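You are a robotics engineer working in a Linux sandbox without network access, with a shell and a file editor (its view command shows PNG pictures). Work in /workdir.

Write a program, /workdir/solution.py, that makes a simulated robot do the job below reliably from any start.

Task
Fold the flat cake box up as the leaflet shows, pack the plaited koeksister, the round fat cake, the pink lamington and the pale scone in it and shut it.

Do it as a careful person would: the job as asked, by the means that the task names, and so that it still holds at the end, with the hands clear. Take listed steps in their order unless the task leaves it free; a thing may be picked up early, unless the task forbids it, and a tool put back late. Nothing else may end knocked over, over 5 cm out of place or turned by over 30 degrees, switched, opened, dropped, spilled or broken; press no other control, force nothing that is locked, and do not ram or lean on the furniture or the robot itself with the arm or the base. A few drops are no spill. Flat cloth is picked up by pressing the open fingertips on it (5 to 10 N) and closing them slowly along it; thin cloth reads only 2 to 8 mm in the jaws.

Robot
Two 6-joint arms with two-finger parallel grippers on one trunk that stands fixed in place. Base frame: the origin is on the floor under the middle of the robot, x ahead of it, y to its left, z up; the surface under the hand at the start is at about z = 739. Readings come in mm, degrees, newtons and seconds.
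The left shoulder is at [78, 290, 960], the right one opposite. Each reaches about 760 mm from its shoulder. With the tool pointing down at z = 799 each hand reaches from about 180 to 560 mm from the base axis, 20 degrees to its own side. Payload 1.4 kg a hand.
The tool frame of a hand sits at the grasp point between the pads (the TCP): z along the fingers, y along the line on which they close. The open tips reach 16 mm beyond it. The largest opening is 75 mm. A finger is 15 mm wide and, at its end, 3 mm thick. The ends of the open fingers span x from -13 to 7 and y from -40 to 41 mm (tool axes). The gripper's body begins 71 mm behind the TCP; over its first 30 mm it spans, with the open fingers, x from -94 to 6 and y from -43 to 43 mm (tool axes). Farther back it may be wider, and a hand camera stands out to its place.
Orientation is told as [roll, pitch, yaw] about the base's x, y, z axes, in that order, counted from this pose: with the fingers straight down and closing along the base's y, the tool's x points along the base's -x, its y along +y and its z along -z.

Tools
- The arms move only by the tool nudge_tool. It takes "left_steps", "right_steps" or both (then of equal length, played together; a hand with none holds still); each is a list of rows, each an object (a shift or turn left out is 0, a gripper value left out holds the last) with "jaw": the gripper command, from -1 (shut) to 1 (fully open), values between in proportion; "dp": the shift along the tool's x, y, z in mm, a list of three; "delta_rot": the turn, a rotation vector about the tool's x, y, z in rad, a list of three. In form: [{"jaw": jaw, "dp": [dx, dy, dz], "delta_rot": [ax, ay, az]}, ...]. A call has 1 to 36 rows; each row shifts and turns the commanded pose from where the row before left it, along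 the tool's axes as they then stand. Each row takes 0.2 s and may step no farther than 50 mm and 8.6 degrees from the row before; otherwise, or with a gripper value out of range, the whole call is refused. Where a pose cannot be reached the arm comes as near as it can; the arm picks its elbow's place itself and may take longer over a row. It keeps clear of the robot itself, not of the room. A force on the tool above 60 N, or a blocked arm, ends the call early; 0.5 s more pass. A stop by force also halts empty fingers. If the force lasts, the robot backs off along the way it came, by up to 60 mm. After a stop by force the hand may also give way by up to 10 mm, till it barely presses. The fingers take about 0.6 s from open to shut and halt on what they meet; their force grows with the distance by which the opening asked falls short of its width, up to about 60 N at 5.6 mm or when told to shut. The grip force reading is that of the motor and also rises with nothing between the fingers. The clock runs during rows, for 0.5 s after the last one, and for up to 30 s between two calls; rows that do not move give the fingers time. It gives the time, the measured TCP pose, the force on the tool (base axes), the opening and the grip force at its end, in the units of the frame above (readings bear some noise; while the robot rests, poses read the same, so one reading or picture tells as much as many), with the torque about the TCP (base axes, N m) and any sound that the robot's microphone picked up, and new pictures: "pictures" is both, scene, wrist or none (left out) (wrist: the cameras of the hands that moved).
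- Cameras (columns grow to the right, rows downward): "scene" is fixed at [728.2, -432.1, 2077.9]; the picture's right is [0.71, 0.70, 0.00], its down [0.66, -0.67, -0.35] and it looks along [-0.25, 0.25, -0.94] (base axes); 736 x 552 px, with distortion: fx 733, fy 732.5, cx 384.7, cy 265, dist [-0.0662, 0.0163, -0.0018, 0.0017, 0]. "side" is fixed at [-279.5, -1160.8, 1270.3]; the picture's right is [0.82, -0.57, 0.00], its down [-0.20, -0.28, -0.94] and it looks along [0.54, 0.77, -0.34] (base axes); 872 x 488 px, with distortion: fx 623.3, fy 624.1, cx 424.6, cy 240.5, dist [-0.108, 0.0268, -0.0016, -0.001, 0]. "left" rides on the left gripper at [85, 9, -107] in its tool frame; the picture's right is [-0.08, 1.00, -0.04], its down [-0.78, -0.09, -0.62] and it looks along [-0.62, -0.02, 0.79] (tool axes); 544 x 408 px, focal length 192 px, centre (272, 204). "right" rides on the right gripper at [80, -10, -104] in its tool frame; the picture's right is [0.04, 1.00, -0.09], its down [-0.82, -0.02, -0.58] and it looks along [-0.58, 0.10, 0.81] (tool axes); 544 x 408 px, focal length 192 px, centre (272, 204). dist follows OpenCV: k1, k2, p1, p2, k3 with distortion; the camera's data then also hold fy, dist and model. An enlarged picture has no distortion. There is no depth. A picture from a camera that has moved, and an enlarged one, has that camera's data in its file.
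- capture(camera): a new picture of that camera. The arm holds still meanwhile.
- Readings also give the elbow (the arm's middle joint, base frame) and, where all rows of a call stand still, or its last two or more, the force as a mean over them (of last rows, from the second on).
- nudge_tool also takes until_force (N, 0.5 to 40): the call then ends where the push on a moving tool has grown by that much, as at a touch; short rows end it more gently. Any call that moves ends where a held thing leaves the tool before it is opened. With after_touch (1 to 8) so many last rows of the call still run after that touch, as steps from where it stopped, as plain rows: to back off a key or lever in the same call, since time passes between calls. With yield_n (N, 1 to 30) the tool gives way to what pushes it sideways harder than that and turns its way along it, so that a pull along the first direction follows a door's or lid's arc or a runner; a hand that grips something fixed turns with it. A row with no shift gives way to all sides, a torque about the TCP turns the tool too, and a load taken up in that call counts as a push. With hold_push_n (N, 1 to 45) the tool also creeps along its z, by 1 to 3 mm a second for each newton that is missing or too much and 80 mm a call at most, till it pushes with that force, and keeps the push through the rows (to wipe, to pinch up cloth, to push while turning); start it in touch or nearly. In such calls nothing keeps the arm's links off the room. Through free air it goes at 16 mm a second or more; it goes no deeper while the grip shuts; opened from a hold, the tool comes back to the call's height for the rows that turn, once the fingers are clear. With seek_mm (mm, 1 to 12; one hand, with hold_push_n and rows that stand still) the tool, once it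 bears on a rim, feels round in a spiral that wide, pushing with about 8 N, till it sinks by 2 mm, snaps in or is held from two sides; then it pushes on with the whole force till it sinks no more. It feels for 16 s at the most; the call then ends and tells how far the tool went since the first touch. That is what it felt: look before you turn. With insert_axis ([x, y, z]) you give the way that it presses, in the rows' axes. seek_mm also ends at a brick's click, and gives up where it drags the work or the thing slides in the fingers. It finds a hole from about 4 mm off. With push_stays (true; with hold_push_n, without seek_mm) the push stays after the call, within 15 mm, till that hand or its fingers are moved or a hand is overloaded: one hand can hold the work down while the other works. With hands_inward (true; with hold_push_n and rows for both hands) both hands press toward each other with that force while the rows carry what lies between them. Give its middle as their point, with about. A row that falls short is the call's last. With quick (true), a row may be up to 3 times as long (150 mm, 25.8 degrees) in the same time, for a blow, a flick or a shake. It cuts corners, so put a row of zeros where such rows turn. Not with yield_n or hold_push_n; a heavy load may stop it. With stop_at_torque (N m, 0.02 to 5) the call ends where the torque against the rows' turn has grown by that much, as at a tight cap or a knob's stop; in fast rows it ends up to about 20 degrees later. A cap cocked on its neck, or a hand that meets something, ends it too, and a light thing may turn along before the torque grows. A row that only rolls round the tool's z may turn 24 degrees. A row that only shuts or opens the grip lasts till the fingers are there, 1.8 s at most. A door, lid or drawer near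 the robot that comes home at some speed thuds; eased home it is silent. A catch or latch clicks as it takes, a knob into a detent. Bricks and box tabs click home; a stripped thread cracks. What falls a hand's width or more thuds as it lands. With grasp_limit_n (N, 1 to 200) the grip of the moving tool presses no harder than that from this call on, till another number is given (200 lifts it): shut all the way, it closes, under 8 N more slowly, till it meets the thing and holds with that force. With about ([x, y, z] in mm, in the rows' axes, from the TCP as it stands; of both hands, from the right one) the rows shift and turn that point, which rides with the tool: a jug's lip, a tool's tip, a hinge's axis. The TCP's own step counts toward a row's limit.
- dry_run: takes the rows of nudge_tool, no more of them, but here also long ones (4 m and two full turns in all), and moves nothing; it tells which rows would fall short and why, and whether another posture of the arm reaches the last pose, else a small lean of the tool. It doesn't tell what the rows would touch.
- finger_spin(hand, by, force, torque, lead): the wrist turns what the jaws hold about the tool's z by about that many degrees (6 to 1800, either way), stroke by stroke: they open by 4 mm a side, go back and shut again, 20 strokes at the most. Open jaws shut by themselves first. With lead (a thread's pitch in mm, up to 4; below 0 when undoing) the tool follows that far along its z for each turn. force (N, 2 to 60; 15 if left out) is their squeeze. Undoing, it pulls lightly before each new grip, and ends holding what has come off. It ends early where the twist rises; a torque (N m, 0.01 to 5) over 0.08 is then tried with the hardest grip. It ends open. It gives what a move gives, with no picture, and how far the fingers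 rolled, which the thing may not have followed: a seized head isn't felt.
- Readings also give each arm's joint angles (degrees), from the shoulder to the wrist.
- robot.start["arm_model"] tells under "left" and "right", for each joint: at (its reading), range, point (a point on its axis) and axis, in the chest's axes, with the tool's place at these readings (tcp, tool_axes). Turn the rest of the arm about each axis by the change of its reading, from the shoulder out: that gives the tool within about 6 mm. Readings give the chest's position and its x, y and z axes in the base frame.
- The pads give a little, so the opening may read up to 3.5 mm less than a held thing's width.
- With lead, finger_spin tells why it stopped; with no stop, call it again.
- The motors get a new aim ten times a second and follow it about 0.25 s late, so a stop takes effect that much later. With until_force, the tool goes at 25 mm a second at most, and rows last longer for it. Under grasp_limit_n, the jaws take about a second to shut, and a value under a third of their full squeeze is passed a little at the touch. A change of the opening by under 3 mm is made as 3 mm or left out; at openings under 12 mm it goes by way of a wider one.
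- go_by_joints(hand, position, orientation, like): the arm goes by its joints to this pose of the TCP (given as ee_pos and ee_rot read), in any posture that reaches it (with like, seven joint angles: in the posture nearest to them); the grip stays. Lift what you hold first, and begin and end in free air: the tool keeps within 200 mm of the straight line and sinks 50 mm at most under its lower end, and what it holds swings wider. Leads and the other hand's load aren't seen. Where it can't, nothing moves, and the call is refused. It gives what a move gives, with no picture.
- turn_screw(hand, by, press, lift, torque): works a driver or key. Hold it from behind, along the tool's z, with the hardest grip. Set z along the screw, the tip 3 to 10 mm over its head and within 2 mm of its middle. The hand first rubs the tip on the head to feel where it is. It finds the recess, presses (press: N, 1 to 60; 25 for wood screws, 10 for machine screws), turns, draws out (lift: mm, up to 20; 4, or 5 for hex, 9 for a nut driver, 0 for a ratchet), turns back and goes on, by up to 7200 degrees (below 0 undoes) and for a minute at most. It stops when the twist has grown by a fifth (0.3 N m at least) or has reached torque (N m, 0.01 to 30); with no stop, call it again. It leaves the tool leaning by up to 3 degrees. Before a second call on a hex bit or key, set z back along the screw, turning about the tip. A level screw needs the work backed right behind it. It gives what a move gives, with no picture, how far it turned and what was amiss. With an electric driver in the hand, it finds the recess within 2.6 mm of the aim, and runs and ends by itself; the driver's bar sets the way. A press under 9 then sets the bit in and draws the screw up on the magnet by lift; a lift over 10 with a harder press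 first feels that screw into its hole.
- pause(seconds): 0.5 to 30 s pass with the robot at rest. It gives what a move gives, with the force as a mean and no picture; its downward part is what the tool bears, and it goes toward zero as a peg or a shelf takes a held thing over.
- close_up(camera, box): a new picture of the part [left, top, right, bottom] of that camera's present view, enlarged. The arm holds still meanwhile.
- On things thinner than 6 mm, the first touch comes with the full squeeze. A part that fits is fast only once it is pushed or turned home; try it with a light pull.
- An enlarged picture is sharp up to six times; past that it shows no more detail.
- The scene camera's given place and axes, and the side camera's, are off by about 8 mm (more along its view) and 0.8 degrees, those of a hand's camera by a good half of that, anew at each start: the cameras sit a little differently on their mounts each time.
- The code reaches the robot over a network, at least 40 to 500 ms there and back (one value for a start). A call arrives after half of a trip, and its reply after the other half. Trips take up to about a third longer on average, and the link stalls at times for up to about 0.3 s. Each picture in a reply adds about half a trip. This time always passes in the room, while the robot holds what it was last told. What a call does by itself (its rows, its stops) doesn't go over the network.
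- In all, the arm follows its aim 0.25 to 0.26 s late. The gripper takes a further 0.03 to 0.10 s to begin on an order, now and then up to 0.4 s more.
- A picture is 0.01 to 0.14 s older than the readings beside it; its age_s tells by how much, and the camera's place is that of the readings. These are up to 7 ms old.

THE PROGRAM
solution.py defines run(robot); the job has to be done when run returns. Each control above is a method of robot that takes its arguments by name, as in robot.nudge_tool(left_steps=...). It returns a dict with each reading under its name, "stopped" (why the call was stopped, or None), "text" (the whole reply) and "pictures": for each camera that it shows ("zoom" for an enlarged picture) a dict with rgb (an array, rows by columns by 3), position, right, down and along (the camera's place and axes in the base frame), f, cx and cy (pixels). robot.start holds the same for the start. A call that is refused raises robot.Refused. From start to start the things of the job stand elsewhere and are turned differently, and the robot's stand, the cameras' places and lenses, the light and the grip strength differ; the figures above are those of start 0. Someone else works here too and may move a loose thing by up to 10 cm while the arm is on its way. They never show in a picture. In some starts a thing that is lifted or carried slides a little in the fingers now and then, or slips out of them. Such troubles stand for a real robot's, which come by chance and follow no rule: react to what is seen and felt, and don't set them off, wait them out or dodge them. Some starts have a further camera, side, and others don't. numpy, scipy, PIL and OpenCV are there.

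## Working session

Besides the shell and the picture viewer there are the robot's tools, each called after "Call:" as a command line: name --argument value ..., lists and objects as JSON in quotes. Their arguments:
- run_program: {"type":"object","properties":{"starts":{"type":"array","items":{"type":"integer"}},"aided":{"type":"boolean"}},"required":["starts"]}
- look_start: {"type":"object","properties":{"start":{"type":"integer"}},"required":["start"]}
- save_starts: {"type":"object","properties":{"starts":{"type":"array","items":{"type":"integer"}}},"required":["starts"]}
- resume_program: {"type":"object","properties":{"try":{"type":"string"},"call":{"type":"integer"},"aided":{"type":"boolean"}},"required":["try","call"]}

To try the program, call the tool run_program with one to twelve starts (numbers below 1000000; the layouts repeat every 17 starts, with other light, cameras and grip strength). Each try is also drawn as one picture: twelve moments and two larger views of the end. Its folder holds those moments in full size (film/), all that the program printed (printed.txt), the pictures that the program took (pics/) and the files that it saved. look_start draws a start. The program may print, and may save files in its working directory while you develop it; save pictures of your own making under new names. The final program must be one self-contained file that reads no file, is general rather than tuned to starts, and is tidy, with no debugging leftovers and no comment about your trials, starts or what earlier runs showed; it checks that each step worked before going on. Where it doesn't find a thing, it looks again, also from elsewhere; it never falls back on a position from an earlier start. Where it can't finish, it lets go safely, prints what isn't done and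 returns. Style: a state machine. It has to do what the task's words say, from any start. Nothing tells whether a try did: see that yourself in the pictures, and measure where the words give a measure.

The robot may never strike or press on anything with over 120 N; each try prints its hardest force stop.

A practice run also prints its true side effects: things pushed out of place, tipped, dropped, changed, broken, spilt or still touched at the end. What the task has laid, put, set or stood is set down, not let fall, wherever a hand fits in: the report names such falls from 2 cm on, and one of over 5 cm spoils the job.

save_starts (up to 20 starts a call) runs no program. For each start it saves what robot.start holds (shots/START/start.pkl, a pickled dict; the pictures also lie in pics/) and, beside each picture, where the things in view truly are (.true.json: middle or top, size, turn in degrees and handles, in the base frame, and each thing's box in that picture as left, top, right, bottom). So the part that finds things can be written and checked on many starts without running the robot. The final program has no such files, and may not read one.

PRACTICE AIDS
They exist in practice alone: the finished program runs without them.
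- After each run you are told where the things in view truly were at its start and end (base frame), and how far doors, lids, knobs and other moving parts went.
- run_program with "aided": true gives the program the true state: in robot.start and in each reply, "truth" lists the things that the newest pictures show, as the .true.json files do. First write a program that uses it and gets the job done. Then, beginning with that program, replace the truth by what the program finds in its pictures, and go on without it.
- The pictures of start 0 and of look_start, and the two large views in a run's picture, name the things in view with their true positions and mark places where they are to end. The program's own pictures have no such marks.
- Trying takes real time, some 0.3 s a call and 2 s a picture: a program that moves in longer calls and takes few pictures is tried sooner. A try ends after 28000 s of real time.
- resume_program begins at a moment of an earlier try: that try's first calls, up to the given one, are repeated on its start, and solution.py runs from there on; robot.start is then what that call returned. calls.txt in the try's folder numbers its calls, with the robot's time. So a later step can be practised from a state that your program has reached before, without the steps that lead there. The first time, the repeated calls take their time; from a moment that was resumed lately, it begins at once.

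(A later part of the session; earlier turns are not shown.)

```bash
cd /workdir/dev; cat k4_scene.py; cat x5.py dbg.py
```

```text
# ---------------------------------------------------------------- what stands on the table

TABLE_Z = 739.0
TRAY_SIZE, TRAY_RIM, TRAY_FLOOR = np.array([320.0, 132.0]), 12.0, 5.0
LEAFLET_WIDTH, LEAFLET_HEIGHT, LEAFLET_LEAN = 425.0, 300.0, 30.0


def rectangle(size):
    return np.array([(-1, -1), (1, -1), (1, 1), (-1, 1)]) * size / 2


def enclose(points):
    """The smallest rectangle round some points on a level: its pose, with x along its length, and its size."""
    middle, size, angle = cv2.minAreaRect(points[:, :2].astype(np.float32))
    return pose(turn(Z, angle + 90 * (size[1] > size[0])), (*middle, points[0, 2])), np.sort(size)[::-1]


def table_corner(top):
    """The frame of the table's near left corner, from points on its top; x points away from the robot, y to the left."""
    def reaches(angle):
        return ((((480, -200) - top[:, :2]) @ heading(angle)[:2]).max(), ((top[:, :2] - (560, 100)) @ heading(angle + 90)[:2]).max())

    R = turn(Z, min(np.arange(-15, 15.1, 0.5), key=lambda angle: np.dot(reaches(angle), (2, 1))))
    return pose(R, R @ ((top @ R)[:, 0].min(), max((top @ R)[:, 1].max(), ARM_FOOT["left"] @ R[:, 1] + 100), top[0, 2]))


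def find_leaflet(plan, palette, tray):
    """The frame of the middle of the leaflet's lower edge, with x pointing to its back."""
    bare = palette.is_table(plan.tint)
    white = ~bare & ~palette.is_card(plan.tint) & (plan.rgb[..., 1] > np.median(plan.rgb[bare & plan.shown, 1]))
    white &= (np.abs(apply(inv(tray.pose), plan.points)) > tray.half + 10).any(-1)
    frame, score = plan.match(white, bare, [rectangle((24, LEAFLET_WIDTH))], range(-45, 46, 2), (24, 16), (-1, 0))
    log('  leaf',score*10)
    return frame @ pose(p=(-12, 0, 0))


def find_tray(view, z):
    """The tray as a block."""
    plan = Plan(view, z + TRAY_RIM)
    bare = view.palette.is_table(plan.tint)
    pale = ~bare & ~view.palette.is_card(plan.tint) & (plan.rgb[..., 0] > np.median(plan.rgb[bare & plan.shown, 0]))
    pale |= view.palette.is_dough(plan.tint)
    rough, score = plan.match(pale, bare, [rectangle(TRAY_SIZE)], range(0, 180, 3), (70, 20))
    log('tray',score*10)
    if score < 0.35:
        raise Trouble("the tray isn't to be seen")
    near = (np.abs(apply(inv(rough), plan.points)[..., :2]) < TRAY_SIZE / 2 + (36, 16)).all(-1)
    frame, size = enclose(plan.points[ndimage.binary_opening(near & ~bare, iterations=5)])
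    if (np.abs(size - TRAY_SIZE) > (36, 16)).any():
        frame, size = rough, TRAY_SIZE
    return Block(shifted(frame, -TRAY_RIM * Z), np.r_[size / 2 + 2, TRAY_RIM])


def find_fixtures(view, z):
    """The table's near left corner, and blocks for the wall beside it, the leaflet's stand and the tray."""
    plan = Plan(view, z)
    bare = ndimage.binary_opening(plan.shown & view.palette.is_table(plan.tint), iterations=2)
    labels, _ = ndimage.label(bare)
    corner = table_corner(plan.points[bare & (np.bincount(labels.ravel())[labels] > 0.01 * bare.sum())])
    tray = find_tray(view, z)
    stand = find_leaflet(plan, view.palette, tray) @ pose(turn(Y, LEAFLET_LEAN)) @ pose(p=(60, 0, LEAFLET_HEIGHT / 2))
    return corner, {"wall": Block(corner @ pose(p=(0, 100, 400)), np.array([900, 100, 700])), "tray": tray,
                    "leaflet": Block(stand, np.array([60, LEAFLET_WIDTH / 2 + 10, LEAFLET_HEIGHT / 2]))}


class Place:
    """A pose for the box near the one that the arms like: clear of the fixtures, and well on the table.

    A fingertip that closes on the point pried must not have to climb the table's edge."""

    LEEWAY = np.array([14.0, 45.0, 5.0])

    def __init__(self, box, fixtures, corner, liked, pried):
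        self.fixtures, self.corner, self.liked, self.pried = fixtures, corner, liked, pried
        self.rim = apply(inv(box.pose), box.points())
        self.pose = min((shifted(slid(liked + self.LEEWAY * off), box.pose[2, 3] * Z)
                         for off in itertools.product(np.linspace(-2.8, 2.8, 15), repeat=3)), key=self.cost)

    def cost(self, T):
        balls = np.c_[apply(T, self.rim), np.zeros(len(self.rim))]
        inset = apply(inv(self.corner) @ T, [(-SIDE_X, 70, 0), (-SIDE_X, -250, 0), (*self.pried, 0)])[:, 0]
        lacks = np.array([30 - block_gap(balls, [self.fixtures["tray"]]), 50 - block_gap(balls, [self.fixtures["leaflet"]]),
                          22 - inset[:2].min(), 14 - abs(inset[2] - 4)])
        off = (np.r_[T[:2, 3], bearing(T[:, 0])] - self.liked) / self.LEEWAY
        return off @ off + (np.maximum(lacks, 0) ** 2).sum() / 50

    def suits(self, T):
        return self.cost(T) < self.cost(self.pose) + 4


# ---------------------------------------------------------------- getting to know an arm by its pictures of the flat blank

def tip_corners(width):
    return np.array([[5.5, sign * (width / 2 + 1.1), 15.7] for sign in (-1, 1)])


def find_tips(view, mount, width):
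    """The directions in which a hand's camera sees its two dark fingertips against a lighter ground, or None."""
    found = []
    grey = cv2.GaussianBlur(view.rgb[..., :2].mean(-1), (0, 0), 0.8)
    rows, columns = np.indices(grey.shape)
    for corner in tip_corners(width):
        tip, shank = view.project(np.array([corner, corner - (4, 0, 25)]), mount)
        length, ahead = np.linalg.norm(tip - shank), unit(tip - shank)
        near = np.hypot(columns - tip[0], rows - tip[1]) < 1.1 * length
        dark, light = np.percentile(grey[near], (2, 60))
        labels, count = ndimage.label(ndimage.binary_opening(near & (grey < (dark + light) / 2)))
        if count == 0 or light < 1.6 * dark:
            return None
        finger = np.argwhere(labels == 1 + np.argmax(np.bincount(labels.ravel())[1:]))[:, ::-1]
        reach = finger @ ahead
        end = finger[reach > reach.max() - 0.05 * length].mean(0)
        found.append(end + (reach.max() - end @ ahead) * ahead)
        if np.linalg.norm(found[-1] - tip) > 0.85 * length:
            return None
    return (np.array(found) - view.centre) / view.focal


def fit_arm(arm):
    """Fit the arm's errors to its sightings (joints, camera pose) and to its fingertips' directions; gives the misses in mm."""
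    def misses(errors):
        arm.set_errors(errors)
        parts = []
        for q, camera in arm.sightings:
            off = inv(arm.true(q) @ pose(p=TIP)) @ camera @ inv(arm.mount) @ pose(p=TIP)
            parts.append(np.r_[off[:3, 3] / 0.7, np.degrees(log_rot(off[:3, :3])) / 0.15])
        for width, directions in arm.tips:
            tips = apply(inv(arm.mount), tip_corners(width))
            parts.append(450 * (tips[:, :2] / tips[:, 2:] - directions).ravel())
        return np.concatenate(parts + [errors])

    fit = least_squares(misses, arm.errors, loss="soft_l1", f_scale=2.0, max_nfev=12)
    return 0.7 * np.linalg.norm(misses(fit.x)[:6 * len(arm.sightings)].reshape(-1, 6)[:, :3], axis=1)


def survey_steps(room, arm, around, count):
    """Varied steps round a place from which the blank's edge shows well; the first show the fingertips against the card."""
    blank, lens, steps, joints, backdrop = room.box.pose, room.rig.cameras[arm.side], [], [], []
    for point in around + list(itertools.product((-50, 60), (-180, -60, 50, 160, 270), (70, 135))):
        for swing, pitch, roll in itertools.product((-80, -40, 0, 40, 80), (-10, 20, 45), (-45, -20, 0, 20, 45)):
            T = placed(attitude(bearing(ARM_FOOT[arm.side] - point) + swing, pitch, roll), point)
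            q, margin = inverse(arm.side, T)
            if margin > 9:
                camera = inv(blank) @ T @ arm.mount
                pixels = lens.project(lifted(RIM[::4], CARD), camera)
                if (lens.shows(pixels) & (pixels[:, 1] < lens.centre[1] + 25)).mean() > 0.45:
                    rays = apply(inv(blank) @ T, tip_corners(FULL_OPENING)) - camera[:3, 3]
                    behind = camera[:3, 3] - rays * camera[2, 3] / np.minimum(rays[:, 2:], -1)
                    steps.append(Step(T, FULL_OPENING))
                    joints.append(q)
                    backdrop.append(min(30, ((120, 205) - np.abs(behind[:, :2] - (0, -70))).min()))
    weights, clearance = np.array([1.5, 1.5, 1, 1, 1, 0.6]), room.gauge(arm, FULL_OPENING)
    joints, left, chosen = np.array(joints).reshape(-1, 6), list(range(len(steps))), []
    while left and len(chosen) < count:
        known = [q for q, _ in arm.sightings] + list(joints[chosen])
        worth = cdist(joints * weights, known * weights).min(1) if known else -np.linalg.norm(joints - joints.mean(0), axis=1)
        best = left.pop(np.argmax((worth + 3 * (len(chosen) < 2) * np.array(backdrop))[left]))
        chosen += [best] * bool(clearance(joints[best]) > 45)
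    return [steps[k] for k in chosen[:2] + sorted(chosen[2:], key=lambda k: joints[k, 5])]


def survey(room, arm, around, count):
    """Look at the flat blank from some more places, and fit the arm's errors to all that it has seen."""
    blank = room.box.pose
    for step in survey_steps(room, arm, around, count):
        if arm.joints(step)[1] < 1:
            continue
        room.go(arm, step, rest=1)
        view = room.rig.look(arm.side)
        camera = fit_camera_to_blank(view, align_roughly(view, inv(blank) @ view.pose, (inv(blank) @ arm.pose)[:3, 3]))
        if camera is None:
            continue
        arm.sightings.append((arm.q, blank @ camera))
        palette = Palette.of_blank(view, camera)
        room.rig.cameras[arm.side].palette = view.palette or palette
        beside = np.concatenate([tip_corners(arm.width + more) + 8 * X for more in (-20, 0, 20)])
        if len(arm.tips) < 3 and palette.is_card(chroma(view.sample(view.project(beside, arm.mount)))).mean() > 0.8:
            close = room.rig.look(arm.side, apply(arm.pose, tip_corners(arm.width + 70)))
            directions = find_tips(close, arm.mount, arm.width)
            arm.tips += [] if directions is None else [(arm.width, directions)]
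            log('  tips',None if directions is None else 1000*directions.ravel())
        if len(arm.sightings) == 1:
            fit_arm(arm)
    while arm.sightings:
        misses = fit_arm(arm)
        log('fit',arm.side,misses,len(arm.tips))
        if misses.max() < 3:
            break
        del arm.sightings[np.argmax(misses)]
if 'track' in globals(): _track0=track
def track(box,views):
    _REC[-1]['look']=dict(prior=(box.pose.copy(),dict(box.folds)),W=job.W,views=[(v.pose,v.palette.card,v.palette.table) for v in views],true=(job.W@true_box(),true_folds()),
        fresh=[_SHORT[k[14:]] for k,t in _TRUTH.items() if k[14:] in _SHORT and t.get('n',0)>_N[0]-len(views)-2])
    z=box.pose[2,3];box.pose=job.W@true_box();box.pose[2,3]=z;box.folds.update(true_folds())
def main(robot):
    global job
    if not _STATE: job=Job(robot);job.next='look_over';job.count={}
    job.count={};bad=0;job.__dict__.setdefault('places',{});job.rig.__dict__.setdefault('clicks',0)
    while job.next:
        n=job.next;job.count[n]=job.count.get(n,0)+1
        if job.count[n]>LIMIT.get(n,4) or bad>2: print('gave up',n);break
        try: s=getattr(job,n)();job.next=s and s.__name__;bad=0
        except Trouble as e: log('TROUBLE',e);print(n,'trouble:',e);bad+=1;job.room.let_go(job.right);job.room.let_go(job.left)
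        if n=='look_over' and _TRUTH: job.W=job.box.pose@inv(true_box());log('W',apply(job.W,true_box()[:3,3])-true_box()[:3,3],bearing(job.W[:,0]))
        mark(n if job.next!=n else f'{n}{job.count[n]}')
        if n==STOP and job.next!=n: break
LIMIT={'fold_sides':14,'fold_ears':8,'fold_front':11,'fold_wings':14,'raise_back':7,'pack':10};STOP=None

import pickle as _pk, io as _io, base64 as _b64, zlib as _zl, time as _tm
np.set_printoptions(suppress=True, linewidth=200, precision=1)
_LOG=[];_REC=[];_TRUTH={};_MARKS={};_N=[0];_CAMS={};_STATE=None
def log(*a):
    t=' '.join(f'{x:.1f}' if isinstance(x,float) else str(x) for x in a)
    if t.startswith('  ') and _LOG: _LOG[-1]+=t[1:]
    else: _LOG.append(t)
def flush():
    open('log.txt','w').write('\n'.join(_LOG)+'\n');_pk.dump(_REC,open('rec.pkl','wb'));_pk.dump(_MARKS,open('marks.pkl','wb'))
_SHORT={'front wall':'front','wall top':'top','inner wall':'inner','back wall':'back','lid':'lid','lid flap':'flap','right side':'near side','left side':'far side','right front ear':'near front ear','left front ear':'far front ear','right back ear':'near back ear','left back ear':'far back ear','right lid wing':'near wing','left lid wing':'far wing'}
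_AB={'near side':'nS','far side':'fS','near front ear':'nFE','far front ear':'fFE','near back ear':'nBE','far back ear':'fBE','front':'F','top':'T','inner':'I','back':'B','lid':'L','near wing':'nW','far wing':'fW','flap':'Fl'}
_call0=Rig.call
def true_box():
    b=_TRUTH['flat cake box'];return pose(turn(Z,b['yaw']-180),np.array(b['centre'])-[0,0,1.5])
def true_folds():
    f={v:_TRUTH['flat cake box '+k]['now'] for k,v in _SHORT.items() if 'flat cake box '+k in _TRUTH}
    if 'lid' in f and _TRUTH['flat cake box lid'].get('n',0)>_TRUTH.get('flat cake box back wall',{}).get('n',-1):
        p=apply(inv(true_box()),_TRUTH['flat cake box lid']['centre']);a=f['lid']
        f['back']=round(np.degrees(np.arctan2(p[2]-1.5,-81.5-p[1])-np.arctan2(76*sind(a),51.2+76*cosd(a))),1)
    return f
_SHOWN={}
def _call(self,tool,**kw):
    r=_call0(self,tool,**kw);_N[0]+=1
    tr={t['name']:dict(t,n=_N[0]) for t in (r.get('truth') or [])};_TRUTH.update(tr)
    _REC.append(dict(n=_N[0],t=r.get('t'),tool=tool,kw={k:v for k,v in kw.items() if 'steps' not in k},truth=dict(_TRUTH),fresh=list(tr),text=r['text'],arms={s:dict(q=a.q,aim=a.aim,lead=a.lead,pose=a.pose,mount=a.mount,force=a.force,width=a.width,errors=a.errors) for s,a in self.arms.items()}))
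    if tool not in('capture','close_up'):
        s=f"#{_N[0]} t{r['t']:.0f}"
        B=getattr(globals().get('job'),'W',np.eye(4))@true_box() if 'flat cake box' in _TRUTH else job.box.pose if getattr(globals().get('job'),'box',None) else np.eye(4)
        for h,a in self.arms.items():
            if h+'_steps' in kw or kw.get('hand')==h: s+=f" {h[0]}{apply(inv(B)@a.pose,TIP).round().astype(int)} F{(a.force@B[:3,:3]).round().astype(int)} w{a.width:.0f}"+(f" g{a.grip:.0f}" if a.grip>1 else '')
        if 'flat cake box' in tr:
            b=tr['flat cake box'];u=f" |{b['centre'][0]:.0f},{b['centre'][1]:.0f} y{wrap(b['yaw']-180):.0f}"+(f" TILT{b['tilt']}" if b.get('tilt') else '')
            if _SHOWN.get('box')!=u: s+=u;_SHOWN['box']=u
        for k,v in true_folds().items():
            if abs(v-_SHOWN.get(k,0))>0.9: s+=f" {_AB[k]}{v:.0f}";_SHOWN[k]=v
        if r['stopped']: s+=' STOP:'+str(r['stopped'])[:60]
        for l in r['text'].split('\n'):
            if 'sound' in l or 'heard' in l or 'short' in l: s+=' !'+l[:80]
        log(' '.join(s.split()).replace('[ ','['))
    return r
Rig.call=_call
def mark(label):
    class P(_pk.Pickler):
        def persistent_id(s,o):
            if o is job.rig.robot: return ('robot',)
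            if o is job.rig.reply: return ('reply',)
            if isinstance(o,type) and o.__module__==__name__: return ('class',o.__name__)
            if isinstance(o,np.ndarray) and o.ndim==3 and o.size>100000: return ('zeros',o.shape)
    f=_io.BytesIO();P(f).dump((job,_TRUTH,_CAMS,_N[0]));_MARKS[label]=(_N[0],_b64.b64encode(_zl.compress(f.getvalue())).decode());log('==',label,_N[0],'cpu',_tm.process_time());flush()
def restore(robot):
    global job
    class U(_pk.Unpickler):
        def persistent_load(s,p): return robot if p[0]=='robot' else robot.start if p[0]=='reply' else globals()[p[1]] if p[0]=='class' else np.zeros(p[1],np.float32)
    job,t,c,_N[0]=U(_io.BytesIO(_zl.decompress(_b64.b64decode(_STATE)))).load();_TRUTH.update(t);_CAMS.update(c)
    for a in job.rig.arms.values():
        if 'left_ee_pos' in robot.start: a.note(robot.start)
def snap(cam='side',at=(0,0,30),size=420):
    v=_CAMS[cam];p=apply(true_box() if _TRUTH else job.box.pose,at);c=v.project(p);h=size/2*v.focal[0]/np.linalg.norm(p-v.pose[:3,3]);S=np.array(v.rgb.shape[1::-1]);d=h*S/S[0]
    c=np.clip(c,d,S-d);return job.rig.look(cam,np.r_[c-d,c+d])
def run(robot):
    import traceback
    try:
        if _STATE: restore(robot)
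        else: _CAMS.update({k:View(v) for k,v in robot.start['pictures'].items()})
        _TRUTH.update({t['name']:t for t in (robot.start.get('truth') or [])})
        main(robot)
    except Exception: log(traceback.format_exc());print(traceback.format_exc()[-300:])
    finally:
        try: mark('end')
        finally: flush()
```

```bash
cd /workdir/dev; cat k5_fold.py
```

```text
# ---------------------------------------------------------------- folding card

INNER, MIDDLE, OUTER = -1, 0, 1
PITCHES = (0, 10, -10, 20, 30)
# For each crease: the places along it, and the pitches of the hand, from which to choose.
STANCES = {"near side": ((0, 25, -25), PITCHES), "far side": ((0, 25, -25), PITCHES), "flap": ((0, 25, -25), PITCHES),
           "near wing": ((-15, -30, 0), PITCHES), "far wing": ((15, 30, 0), PITCHES), "top": ((0,), (23,)),
           "front": ((0,), (23, 12, 0))}


class Stance:
    """How a hand stands at a crease. The frame has x along the crease, y toward the panel's edge, z up from the table."""

    def __init__(self, frame, back, pitch):
        self.frame, self.axes = frame, attitude(back, pitch)
        self.tip = TIP + 5.5 * np.clip(pitch / 5, -1, 1) * X

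    def step(self, y, z, roll, width=0.0, finger=MIDDLE, inward=0.0, down=0.0):
        """One fingertip at (y, z), the hand leaning inward by roll, and pushing inward and down with so many newtons."""
        part = self.tip + finger * width / 2 * self.axes[1]
        return Step(self.frame @ placed(turn(X, roll) @ self.axes, (0, y, z), part), width,
                    self.frame[:3, :3] @ (0, -inward, -down), part)

    def place(self, arm, finger):
        """Where one of the arm's fingertips is now, as (y, z)."""
        return apply(inv(self.frame) @ arm.pose, self.tip + finger * arm.width / 2 * self.axes[1])[1:]


def lineage(name):
    return [name, *lineage(PANELS[name][0])] if PANELS[name][0] else []


class Hands:
    """The moves that fold card."""

    def __init__(self, rig, room, box):
        self.rig, self.room, self.box = rig, room, box

    def crease_frame(self, name, along=0.0):
        _, point, axis, outline = PANELS[name]
        middle = point + axis * (along + axis[:2] @ ((outline.min(0) + outline.max(0)) / 2 - point[:2]))
        return self.box.pose @ pose(np.array([axis, cross(Z, axis), Z]).T, middle * (1, 1, 0))

    def edge(self, name):
        """How far out from its crease, and how high above it, a panel's free edge is."""
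        last = {"top": "inner", "front": "top"}.get(name, name)
        _, point, axis, outline = PANELS[last]
        corner = outline[np.argmax(outline @ cross(Z, axis)[:2])]
        return apply(inv(self.crease_frame(name)) @ self.box.frames()[last], (*corner, CARD / 2))[1:] - (0, CARD / 2)

    def slope(self, name):
        return bearing(self.edge(name))

    def expect(self, name, angle):
        self.box.folds.update({"top": 0.35 * angle, "inner": 0.65 * angle} if name == "top" else {name: angle})

    def stance(self, arm, name, steps, choices=None):
        """The easiest way for the arm to stand at a crease and take steps(stance)."""
        (places, pitches, backs), best = (*(choices or STANCES[name]), (180, 0))[:3], (-np.inf, None)
        for (k, along), (m, pitch), back in itertools.product(enumerate(places), enumerate(pitches), backs):
            if best[0] < 14 - 1.5 * (k + m):
                stance = Stance(self.crease_frame(name, along), back, pitch)
                ease = self.room.ease(arm, steps(stance), [n for n in PANELS if name in lineage(n)])
                best = max(best, (min(ease, 14) - 1.5 * (k + m) - 100 * (ease < 0), stance), key=lambda pair: pair[0])
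        if best[0] < -50:
            raise OutOfReach("the %s hand can't get at the %s" % (arm.side, name))
        log('stance',name,best[0],apply(inv(self.box.pose),best[1].frame[:3,3]),best[1].axes[:,0]*10)
        return best[1]

    def pry(self, arm, name, top=38.0, squeeze=10):
        """Stand one fingertip on the card behind a crease, pinch the panel's edge with the other, and lever it up."""
        reach, height = self.edge(name)
        inside = np.clip(66 - reach, 12, 13 if height < 6 else 45)
        wide = min(FULL_OPENING, inside + reach + 10)
        lean = -np.degrees(1.1 * CARD / (wide - 8))

        def hand(stance, width, roll, down=0.0, inward=0.0):
            return stance.step(-inside, 0 if down else CARD, roll, width, INNER, inward, down)

        stance = self.stance(arm, name, lambda s: [above(hand(s, wide, lean), height + 22), hand(s, wide, lean, 22),
                                                   hand(s, reach, top - 6, 22)])
        top = min(top, top + arm.joints(hand(stance, reach, top, 22))[1] / 1.5)
        way = [(15, 70), (13, 40), (1, 20)] if name == "front" else [(0, height + 25)]
        way = [stance.step(out - inside, z, lean, wide, INNER) for out, z in way]
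        self.room.go(arm, way[0], grasp_limit_n=FULL_GRIP)
        self.rig.move(arm, way[1:] + [hand(stance, wide, lean, down) for down in (0, 0.1, 20)], 20, rest=1)
        for _ in range(6):
            width = arm.width
            self.rig.move(arm, [hand(stance, width - 8, lean, 21)], 20, 0, 3, grasp_limit_n=squeeze)
            if width - arm.width < 0.5 or arm.grip > 0.6 * squeeze:
                break
        if height < 6:
            self.rig.move(arm, [hand(stance, inside + reach, roll, 22) for roll in lean + np.arange(0.5, 7, 0.5)], 20, 0)
        self.rig.move(arm, [hand(stance, arm.width - inside * roll / 55, roll, 22, max(0, roll / 12))
                            for roll in np.linspace(lean + 7, top, 6)], 30, 0)
        self.rig.wait(3)
        inside = -stance.place(arm, INNER)[0]
        self.rig.move(arm, [hand(stance, arm.width + 15, top - 2, 12), hand(stance, FULL_OPENING, top - 9, 10), hand(stance, FULL_OPENING, 15),
                            above(hand(stance, FULL_OPENING, 5), height + 32)], 20, FULL_OPENING, grasp_limit_n=FULL_GRIP)
        self.expect(name, 24 + 0.85 * np.degrees(np.arctan2(height, reach)))

    def take(self, arm, name, later):
        """Take a raised panel by its faces, in a stance that allows the later steps; gives that and the panel's angle."""
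        reach, height = self.edge(name)
        now, length = np.degrees(np.arctan2(height, reach)), np.hypot(reach, height)
        first = min(max(now - 90, -22), now - 56)
        spread = length * sind(90 + first - now)

        def astride(stance):
            return [stance.step(reach + 11, height + 16, first / 3, reach + 18, OUTER),
                    stance.step(reach + 10, height - 6, first * 0.7, (reach + spread) / 2 + 18, OUTER),
                    stance.step(reach + 8 + (height - 4) * sind(first), max(4, 14 + spread * sind(first)), first, spread + 17, OUTER)]

        stance = self.stance(arm, name, lambda s: astride(s) + later(s))
        self.room.go(arm, astride(stance)[0], grasp_limit_n=FULL_GRIP)
        self.rig.move(arm, astride(stance)[1:], 15)
        self.rig.move(arm, [stance.step(-16 * sind(first), CARD / 2 + 16 * cosd(first), first)], 6, 0, 4, grasp_limit_n=30)
        return stance, first + 90

    def flatten(self, arm, name, angle, hold=0):
        """Stand one fingertip on the card, and push a standing panel over toward it with the other."""
        reach, height = self.edge(name)
        inside, top = min(67 - reach, 1.12 * np.hypot(reach, height)), 35.0
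        first = np.clip(np.degrees(np.arctan2(height, reach)) - 65, -2, 15)

        def hand(stance, width, roll, down=0.0, inward=0.0):
            return stance.step(-inside, 0 if down else CARD, roll, width, INNER, inward, down)

        def pushed(stance, fold):
            roll = np.clip(fold - 72, first, top)
            slant = 90 + roll - fold
            touch = np.hypot(reach, height) * sind(slant) if slant > 0 else inside * sind(roll) * np.tan(np.radians(slant))
            return hand(stance, min(FULL_OPENING, inside * cosd(roll) + touch + 1.5), roll, 24, roll / 9)

        stance = self.stance(arm, name, lambda s: [above(hand(s, FULL_OPENING, first), 62), hand(s, 20, top - 7, 24)])
        top = min(top, top + arm.joints(pushed(stance, angle))[1] / 1.5)
        self.room.go(arm, above(hand(stance, FULL_OPENING, first), height + 14), grasp_limit_n=FULL_GRIP)
        self.rig.move(arm, [hand(stance, FULL_OPENING, first, down) for down in (0, 0.1, 20)], 20)
        folds = np.arange(angle, np.degrees(np.arctan2(height, reach)) - 10, -7)[::-1]
        for part in np.array_split(folds, 3):
            self.rig.move(arm, [pushed(stance, fold) for fold in part], 30, grasp_limit_n=15)
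        if hold:
            self.rig.wait(hold)
        inside = -stance.place(arm, INNER)[0]
        self.rig.move(arm, [hand(stance, width, top - 3, 12) for width in np.linspace(arm.width, FULL_OPENING, 4)[1:]]
                      + [hand(stance, FULL_OPENING, 18, 4), hand(stance, FULL_OPENING, 12), above(hand(stance, FULL_OPENING, 8), 62)], 20)
        self.expect(name, 0.57 * angle)

    def swing_ear(self, arm, name, angle, hold=0):
        """Take a standing ear by its faces, press its side wall on the table so that the box stays, and turn it in."""
        side, _, _, outline = PANELS[name]
        corner = np.sign(outline[0])
        sense, now = corner[0] * corner[1], self.box.folds[name]
        hinge = self.box.pose @ pose(turn(PANELS[side][2], min(self.box.folds[side] - 90, -1)), np.r_[corner * (SIDE_X, EAR_Y), 0])
        seat = apply(hinge, (0, -35 * corner[1], 0))

        def hand(fold, down=0.0, yaw=None):
            T = hinge @ placed(attitude(180 + sense * ((fold if yaw is None else yaw) - 90)), 39 * heading(90 * corner[1] + sense * fold) + 34 * Z)
            return Step(T, 50, -down * Z, apply(inv(T), seat))

        last = 0.59 * angle
        first = next((fold for fold in np.arange(max(now, -15), 90, 5) if arm.joints(hand(fold))[1] > 4), now)
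        self.room.go(arm, above(hand(now, yaw=first), 34), grasp_limit_n=FULL_GRIP)
        self.rig.move(arm, [hand(now, yaw=first), hand(first)])
        now = first
        self.rig.move(arm, [], opening=0, rest=4, grasp_limit_n=45)
        for part in np.array_split(np.linspace(now, angle, 21), 4):
            self.rig.move(arm, [hand(fold, 15) for fold in part], opening=0)
        if hold:
            self.rig.wait(hold)
        self.rig.move(arm, [hand(fold, 15) for fold in np.linspace(angle, last, 9)[1:]] + [hand(last)], opening=0)
        self.rig.move(arm, [hand(last)] * 3 + [above(hand(last), 34)], opening=36, grasp_limit_n=FULL_GRIP)
        self.expect(name, 0.58 * angle)

    def tuck(self, arm):
        """Push the front wall upright with one fingertip and the inner wall down with the other, and shut the jaws on the
        doubled wall; gives the steps that let it go again."""
        now, top, inner = (self.box.folds[name] for name in ("front", "top", "inner"))

        def hand(stance, front, more, over=0.0, off=0.0):
            walls = panel_poses({"front": front, "top": top, "inner": inner + more})
            frame = inv(self.crease_frame("front")) @ self.box.pose
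            tip = apply(frame @ walls["inner"], (0, PANELS["inner"][1][1] + 35 + more / 10, -over))[1:]
            roll = np.interp(front + more, (50, 90, 150), (-58, -30, -16))
            outside = np.array([apply(frame @ walls["front"], (0, WALL_Y + u, -off - 1))[1:] - tip for u in range(5, 56)])
            across, down = outside @ (cosd(roll), sind(roll)), outside @ (sind(roll), -cosd(roll))
            return stance.step(*tip, roll, across[down <= max(0, down.min())].max(), INNER)

        rest = 145 - top - inner
        stance = self.stance(arm, "front", lambda s: [withdrawn(hand(s, now, 0, 9, 8), 30), hand(s, 90, 0), s.step(-4, 20, -9, 9, down=6),
                                                      s.step(8, 80, -20, 50)], ((-25,), (25, 32, 39, 46)))
        self.room.go(arm, withdrawn(hand(stance, now, 0, 9, 8), 30), grasp_limit_n=FULL_GRIP)
        self.rig.guide(arm, [withdrawn(hand(stance, now, 0, 9, 8), 15), hand(stance, now, 0, 9, 6)]
                       + [hand(stance, front, 0, 7) for front in (*np.linspace(now, 90, 4)[1:], 90)]
                       + [hand(stance, 90, more) for more in np.linspace(0, rest, 4)], grasp_limit_n=12)
        self.rig.move(arm, [stance.step(-7, 18, -12, down=6)], 4, rest=3, grasp_limit_n=12)
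        z = stance.place(arm, MIDDLE)[1]
        if arm.width > 35 or z > 34:
            raise Trouble("the inner wall doesn't go down")
        self.rig.move(arm, [stance.step(-5, z, -9, down=6)], 6, rest=3, grasp_limit_n=30)
        return [stance.step(-4, z, -9, 50)] * 3 + [stance.step(8, 80, -20, 50)]

    def press_ridge(self, arm):
        """While the other hand holds the doubled wall lightly, press on its ridge till both tabs click into their slots."""
        def steps(stance):
            return [stance.step(5, HEIGHT + z, 52) for z in (25, 10, 1)]

        stance = self.stance(arm, "front", lambda s: steps(s) + [s.step(5, HEIGHT, 52, down=30)], ((35, 50), (20, 10, 30)))
        self.room.go(arm, steps(stance)[0], grasp_limit_n=FULL_GRIP)
        self.rig.move(arm, steps(stance)[1:], 10)
        self.rig.move(self.rig.other(arm), [], opening=0, rest=2, grasp_limit_n=8)
        clicks = self.rig.clicks
        for down in (12, 20, 28, 36):
            self.rig.move(arm, [stance.step(5, HEIGHT, 52, down=down)], 10, rest=2)
            if self.rig.clicks >= clicks + 2:
                self.box.folds.update(front=90.0, top=85.0, inner=95.0)
                break
        self.rig.move(arm, steps(stance)[::-1], 15)

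    def pin_back(self, arm):
        """Hold the box on the table by pressing both fingertips on its flat back wall; gives the steps that let it go again."""
        def steps(pitch):
            step = Step(self.box.pose @ placed(attitude(-90, pitch), (25, -120, CARD), TIP + 5.5 * X), FULL_OPENING, -14 * Z)
            return [withdrawn(step, 70), above(step, 0), step]

        way = max(map(steps, (20, 28, 36)), key=lambda way: self.room.ease(arm, way))
        log('pin',self.room.ease(arm, way))
        self.room.go(arm, way[0], grasp_limit_n=FULL_GRIP)
        self.rig.move(arm, way[1:], 15)
        return way[1::-1]

    def hold(self, arm, name, choices):
        """Hold the box by an upright wall; gives the steps that let it go again."""
        def steps(stance):
            step = stance.step(-3.4 * (name == "front"), 37, 0, 36, down=6)
            return [above(step, 48), above(step, 0), step]

        way = steps(self.stance(arm, name, steps, choices))
        self.room.go(arm, way[0], grasp_limit_n=FULL_GRIP)
        self.rig.move(arm, way[1:2], 15)
        self.rig.move(arm, [], opening=0, rest=4, grasp_limit_n=40)
        self.rig.move(arm, way[2:], opening=0)
        return way[1:2] * 3 + way[:1]

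    def on_lid(self, crease, panel, along, off, **folds):
        """The place (y, z) by a crease of a point that is so far along a panel of the lid, and off its outer face."""
        frame = inv(self.crease_frame(crease)) @ self.box.pose @ panel_poses({**self.box.folds, **folds})[panel]
        return apply(frame, (0, PANELS[panel][1][1] - along, -off))[1:]

    def raise_lid(self, arm, crease=112.0, angle=78.0):
        """Take the raised flap by its faces, crease it, and swing the lid and the back wall up by it."""
        def hand(stance, swing, flap, down=0.0):
            return stance.step(*self.on_lid("flap", "flap", 16, -CARD / 2, back=swing, flap=flap), swing + flap - 90, down=down)

        stance, now = self.take(arm, "flap", lambda s: [hand(s, 0, crease), hand(s, angle, 52)])
        self.rig.move(arm, [hand(stance, 0, flap, 4) for flap in np.linspace(now, crease, 6)], 20, rest=1)
        self.rig.wait(4)
        self.rig.move(arm, [hand(stance, 0, flap) for flap in np.linspace(crease, 66, 5)], 20)
        for part in np.array_split(np.linspace(0, angle, 12), 3):
            self.rig.move(arm, [hand(stance, swing, max(52, 64 - swing)) for swing in part])
        self.rig.wait(4)
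        last = 0.52 * angle
        self.rig.move(arm, [hand(stance, swing, 56) for swing in np.linspace(angle, last, 6)])
        self.rig.move(arm, [hand(stance, last, 62)] * 3 + [withdrawn(hand(stance, last, 62), 50)], opening=50, grasp_limit_n=FULL_GRIP)
        self.box.folds.update(back=28.0, flap=57.0)

    def pin_front(self, arm):
        """Hold the box on the table by pressing on the top of its doubled wall, clear of the flap's way."""
        def steps(stance):
            return [stance.step(-3, HEIGHT + z, -52) for z in (25, 10, 3)] + [stance.step(-3, HEIGHT + 3, -52, down=8)]

        stance = self.stance(arm, "front", steps, ((0,), (20, 30, 10)))
        self.room.go(arm, steps(stance)[0], grasp_limit_n=FULL_GRIP)
        self.rig.move(arm, steps(stance)[1:], 10)
        return [steps(stance)[2], stance.step(10, HEIGHT + 8, -52), stance.step(40, HEIGHT + 15, -52)]

    def lower_lid(self, arm, angle=68.0):
        """Push the lid up with one fingertip and the back wall upright with the other, and roll the lid down."""
        def push(stance, back, lid, along, width=0.0, off=0.0):
            return stance.step(*self.on_lid("back", "lid", along, off, back=back, lid=lid), -66, width, INNER)

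        def fork(stance, lid):
            y, z = self.on_lid("back", "lid", 62, 0, back=90, lid=lid) - (0, 36)
            return stance.step(0, 36, -np.degrees(np.arctan2(z, -y)), FULL_OPENING, OUTER)

        now = self.box.folds["back"], self.box.folds["lid"]
        stance = self.stance(arm, "back", lambda s: [push(s, *now, 105, off=22), push(s, 65, 35, 70, 75), fork(s, 30), fork(s, angle)],
                             ((0,), (30, 20, 40)))
        self.room.go(arm, withdrawn(push(stance, *now, 105, off=22), 45), grasp_limit_n=FULL_GRIP)
        self.rig.move(arm, [push(stance, *now, 105, off=22)], 20)
        self.rig.guide(arm, [push(stance, *np.maximum(now, folds), *rest) for *folds, rest in (
            (0, 0, (100,)), (50, 3, (95,)), (60, 15, (88, 40)), (65, 30, (78, 75)), (72, 40, (68, 75)), (82, 36, (62, 75)))]
                       + [fork(stance, lid) for lid in (32, 40, 48, 55, 62, angle, angle)], 45)
        return stance

    def roll_lid(self, arm, stance, lids):
        def fork(stance, lid):
            y, z = self.on_lid("back", "lid", 68, 0, back=90, lid=lid) - (0, 36)
            return stance.step(0, 36, -np.degrees(np.arctan2(z, -y)), FULL_OPENING, OUTER)

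        self.rig.guide(arm, [fork(stance, lid) for lid in lids], 45)

    def tuck_flap(self, arm):
        """Push the flap in with the shut fingers, and lead it down behind the front wall."""
        y, z = self.on_lid("front", "flap", 27, 1.5)
        stance = self.stance(arm, "front", lambda s: [s.step(y + 18, z + 18, -40), s.step(-14, 58, -40)], ((0,), (20, 30, 40)))
        self.room.go(arm, stance.step(y + 18, z + 18, -40), grasp_limit_n=FULL_GRIP)
        way = [(y + 5, z + 5), *np.linspace((y, z), (-14, 76), 5)[1:], (-14, 74), (-13, 66), (-12, 58)]
        self.rig.guide(arm, [stance.step(*place, -40) for place in way], 60)
        return [stance.step(*place, -40) for place in ((-8, 58), (-3, 58), (5, 59), (25, 66))]

    def slide(self, arm, name, to):
        """Take a standing wall by its faces and slide the box to a pose."""
        angle = self.box.folds[name]

        def steps(stance):
            hold = stance.step(-3.4 if name == "front" else 36 * cosd(angle), 34, np.clip(angle - 90, -5, 0), 44)
            way = [Step(blend(self.box.pose, to, s) @ inv(self.box.pose) @ hold.pose, 44) for s in (0, 0.33, 0.67, 1)]
            return [above(hold, 45), *way, above(way[-1], 45)]

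        way = steps(self.stance(arm, name, steps, ((0, -30, 30), (20, 10, 30, 0, -10))))
        self.room.go(arm, way[0], grasp_limit_n=FULL_GRIP)
        self.rig.move(arm, way[1:2], 15)
        self.rig.move(arm, [], opening=0, rest=4, grasp_limit_n=40)
        self.rig.move(arm, way[2:-1], 12, 0, rest=2)
        self.rig.move(arm, way[-2:-1] * 3 + way[-1:], opening=44, grasp_limit_n=FULL_GRIP)
        self.box.pose = to

    def coax(self, arm, to):
        """Press both fingertips on the flat card and draw it toward a pose."""
        start, seat = self.box.pose, placed(attitude(180), (-22, 0, CARD))
        self.room.go(arm, above(Step(start @ seat, FULL_OPENING), 25), grasp_limit_n=FULL_GRIP)
        pull = 2.5 * unit(to[:3, 3] - start[:3, 3]) - 6 * Z
        self.rig.move(arm, [Step(start @ seat), Step(start @ seat, force=-6 * Z)], 20)
        self.rig.move(arm, [Step(blend(start, to, s) @ seat, force=pull) for s in (0.25, 0.5, 0.75, 1)], 15, rest=2)
        self.rig.move(arm, [Step(arm.pose), above(Step(arm.pose), 25)], 20)
```

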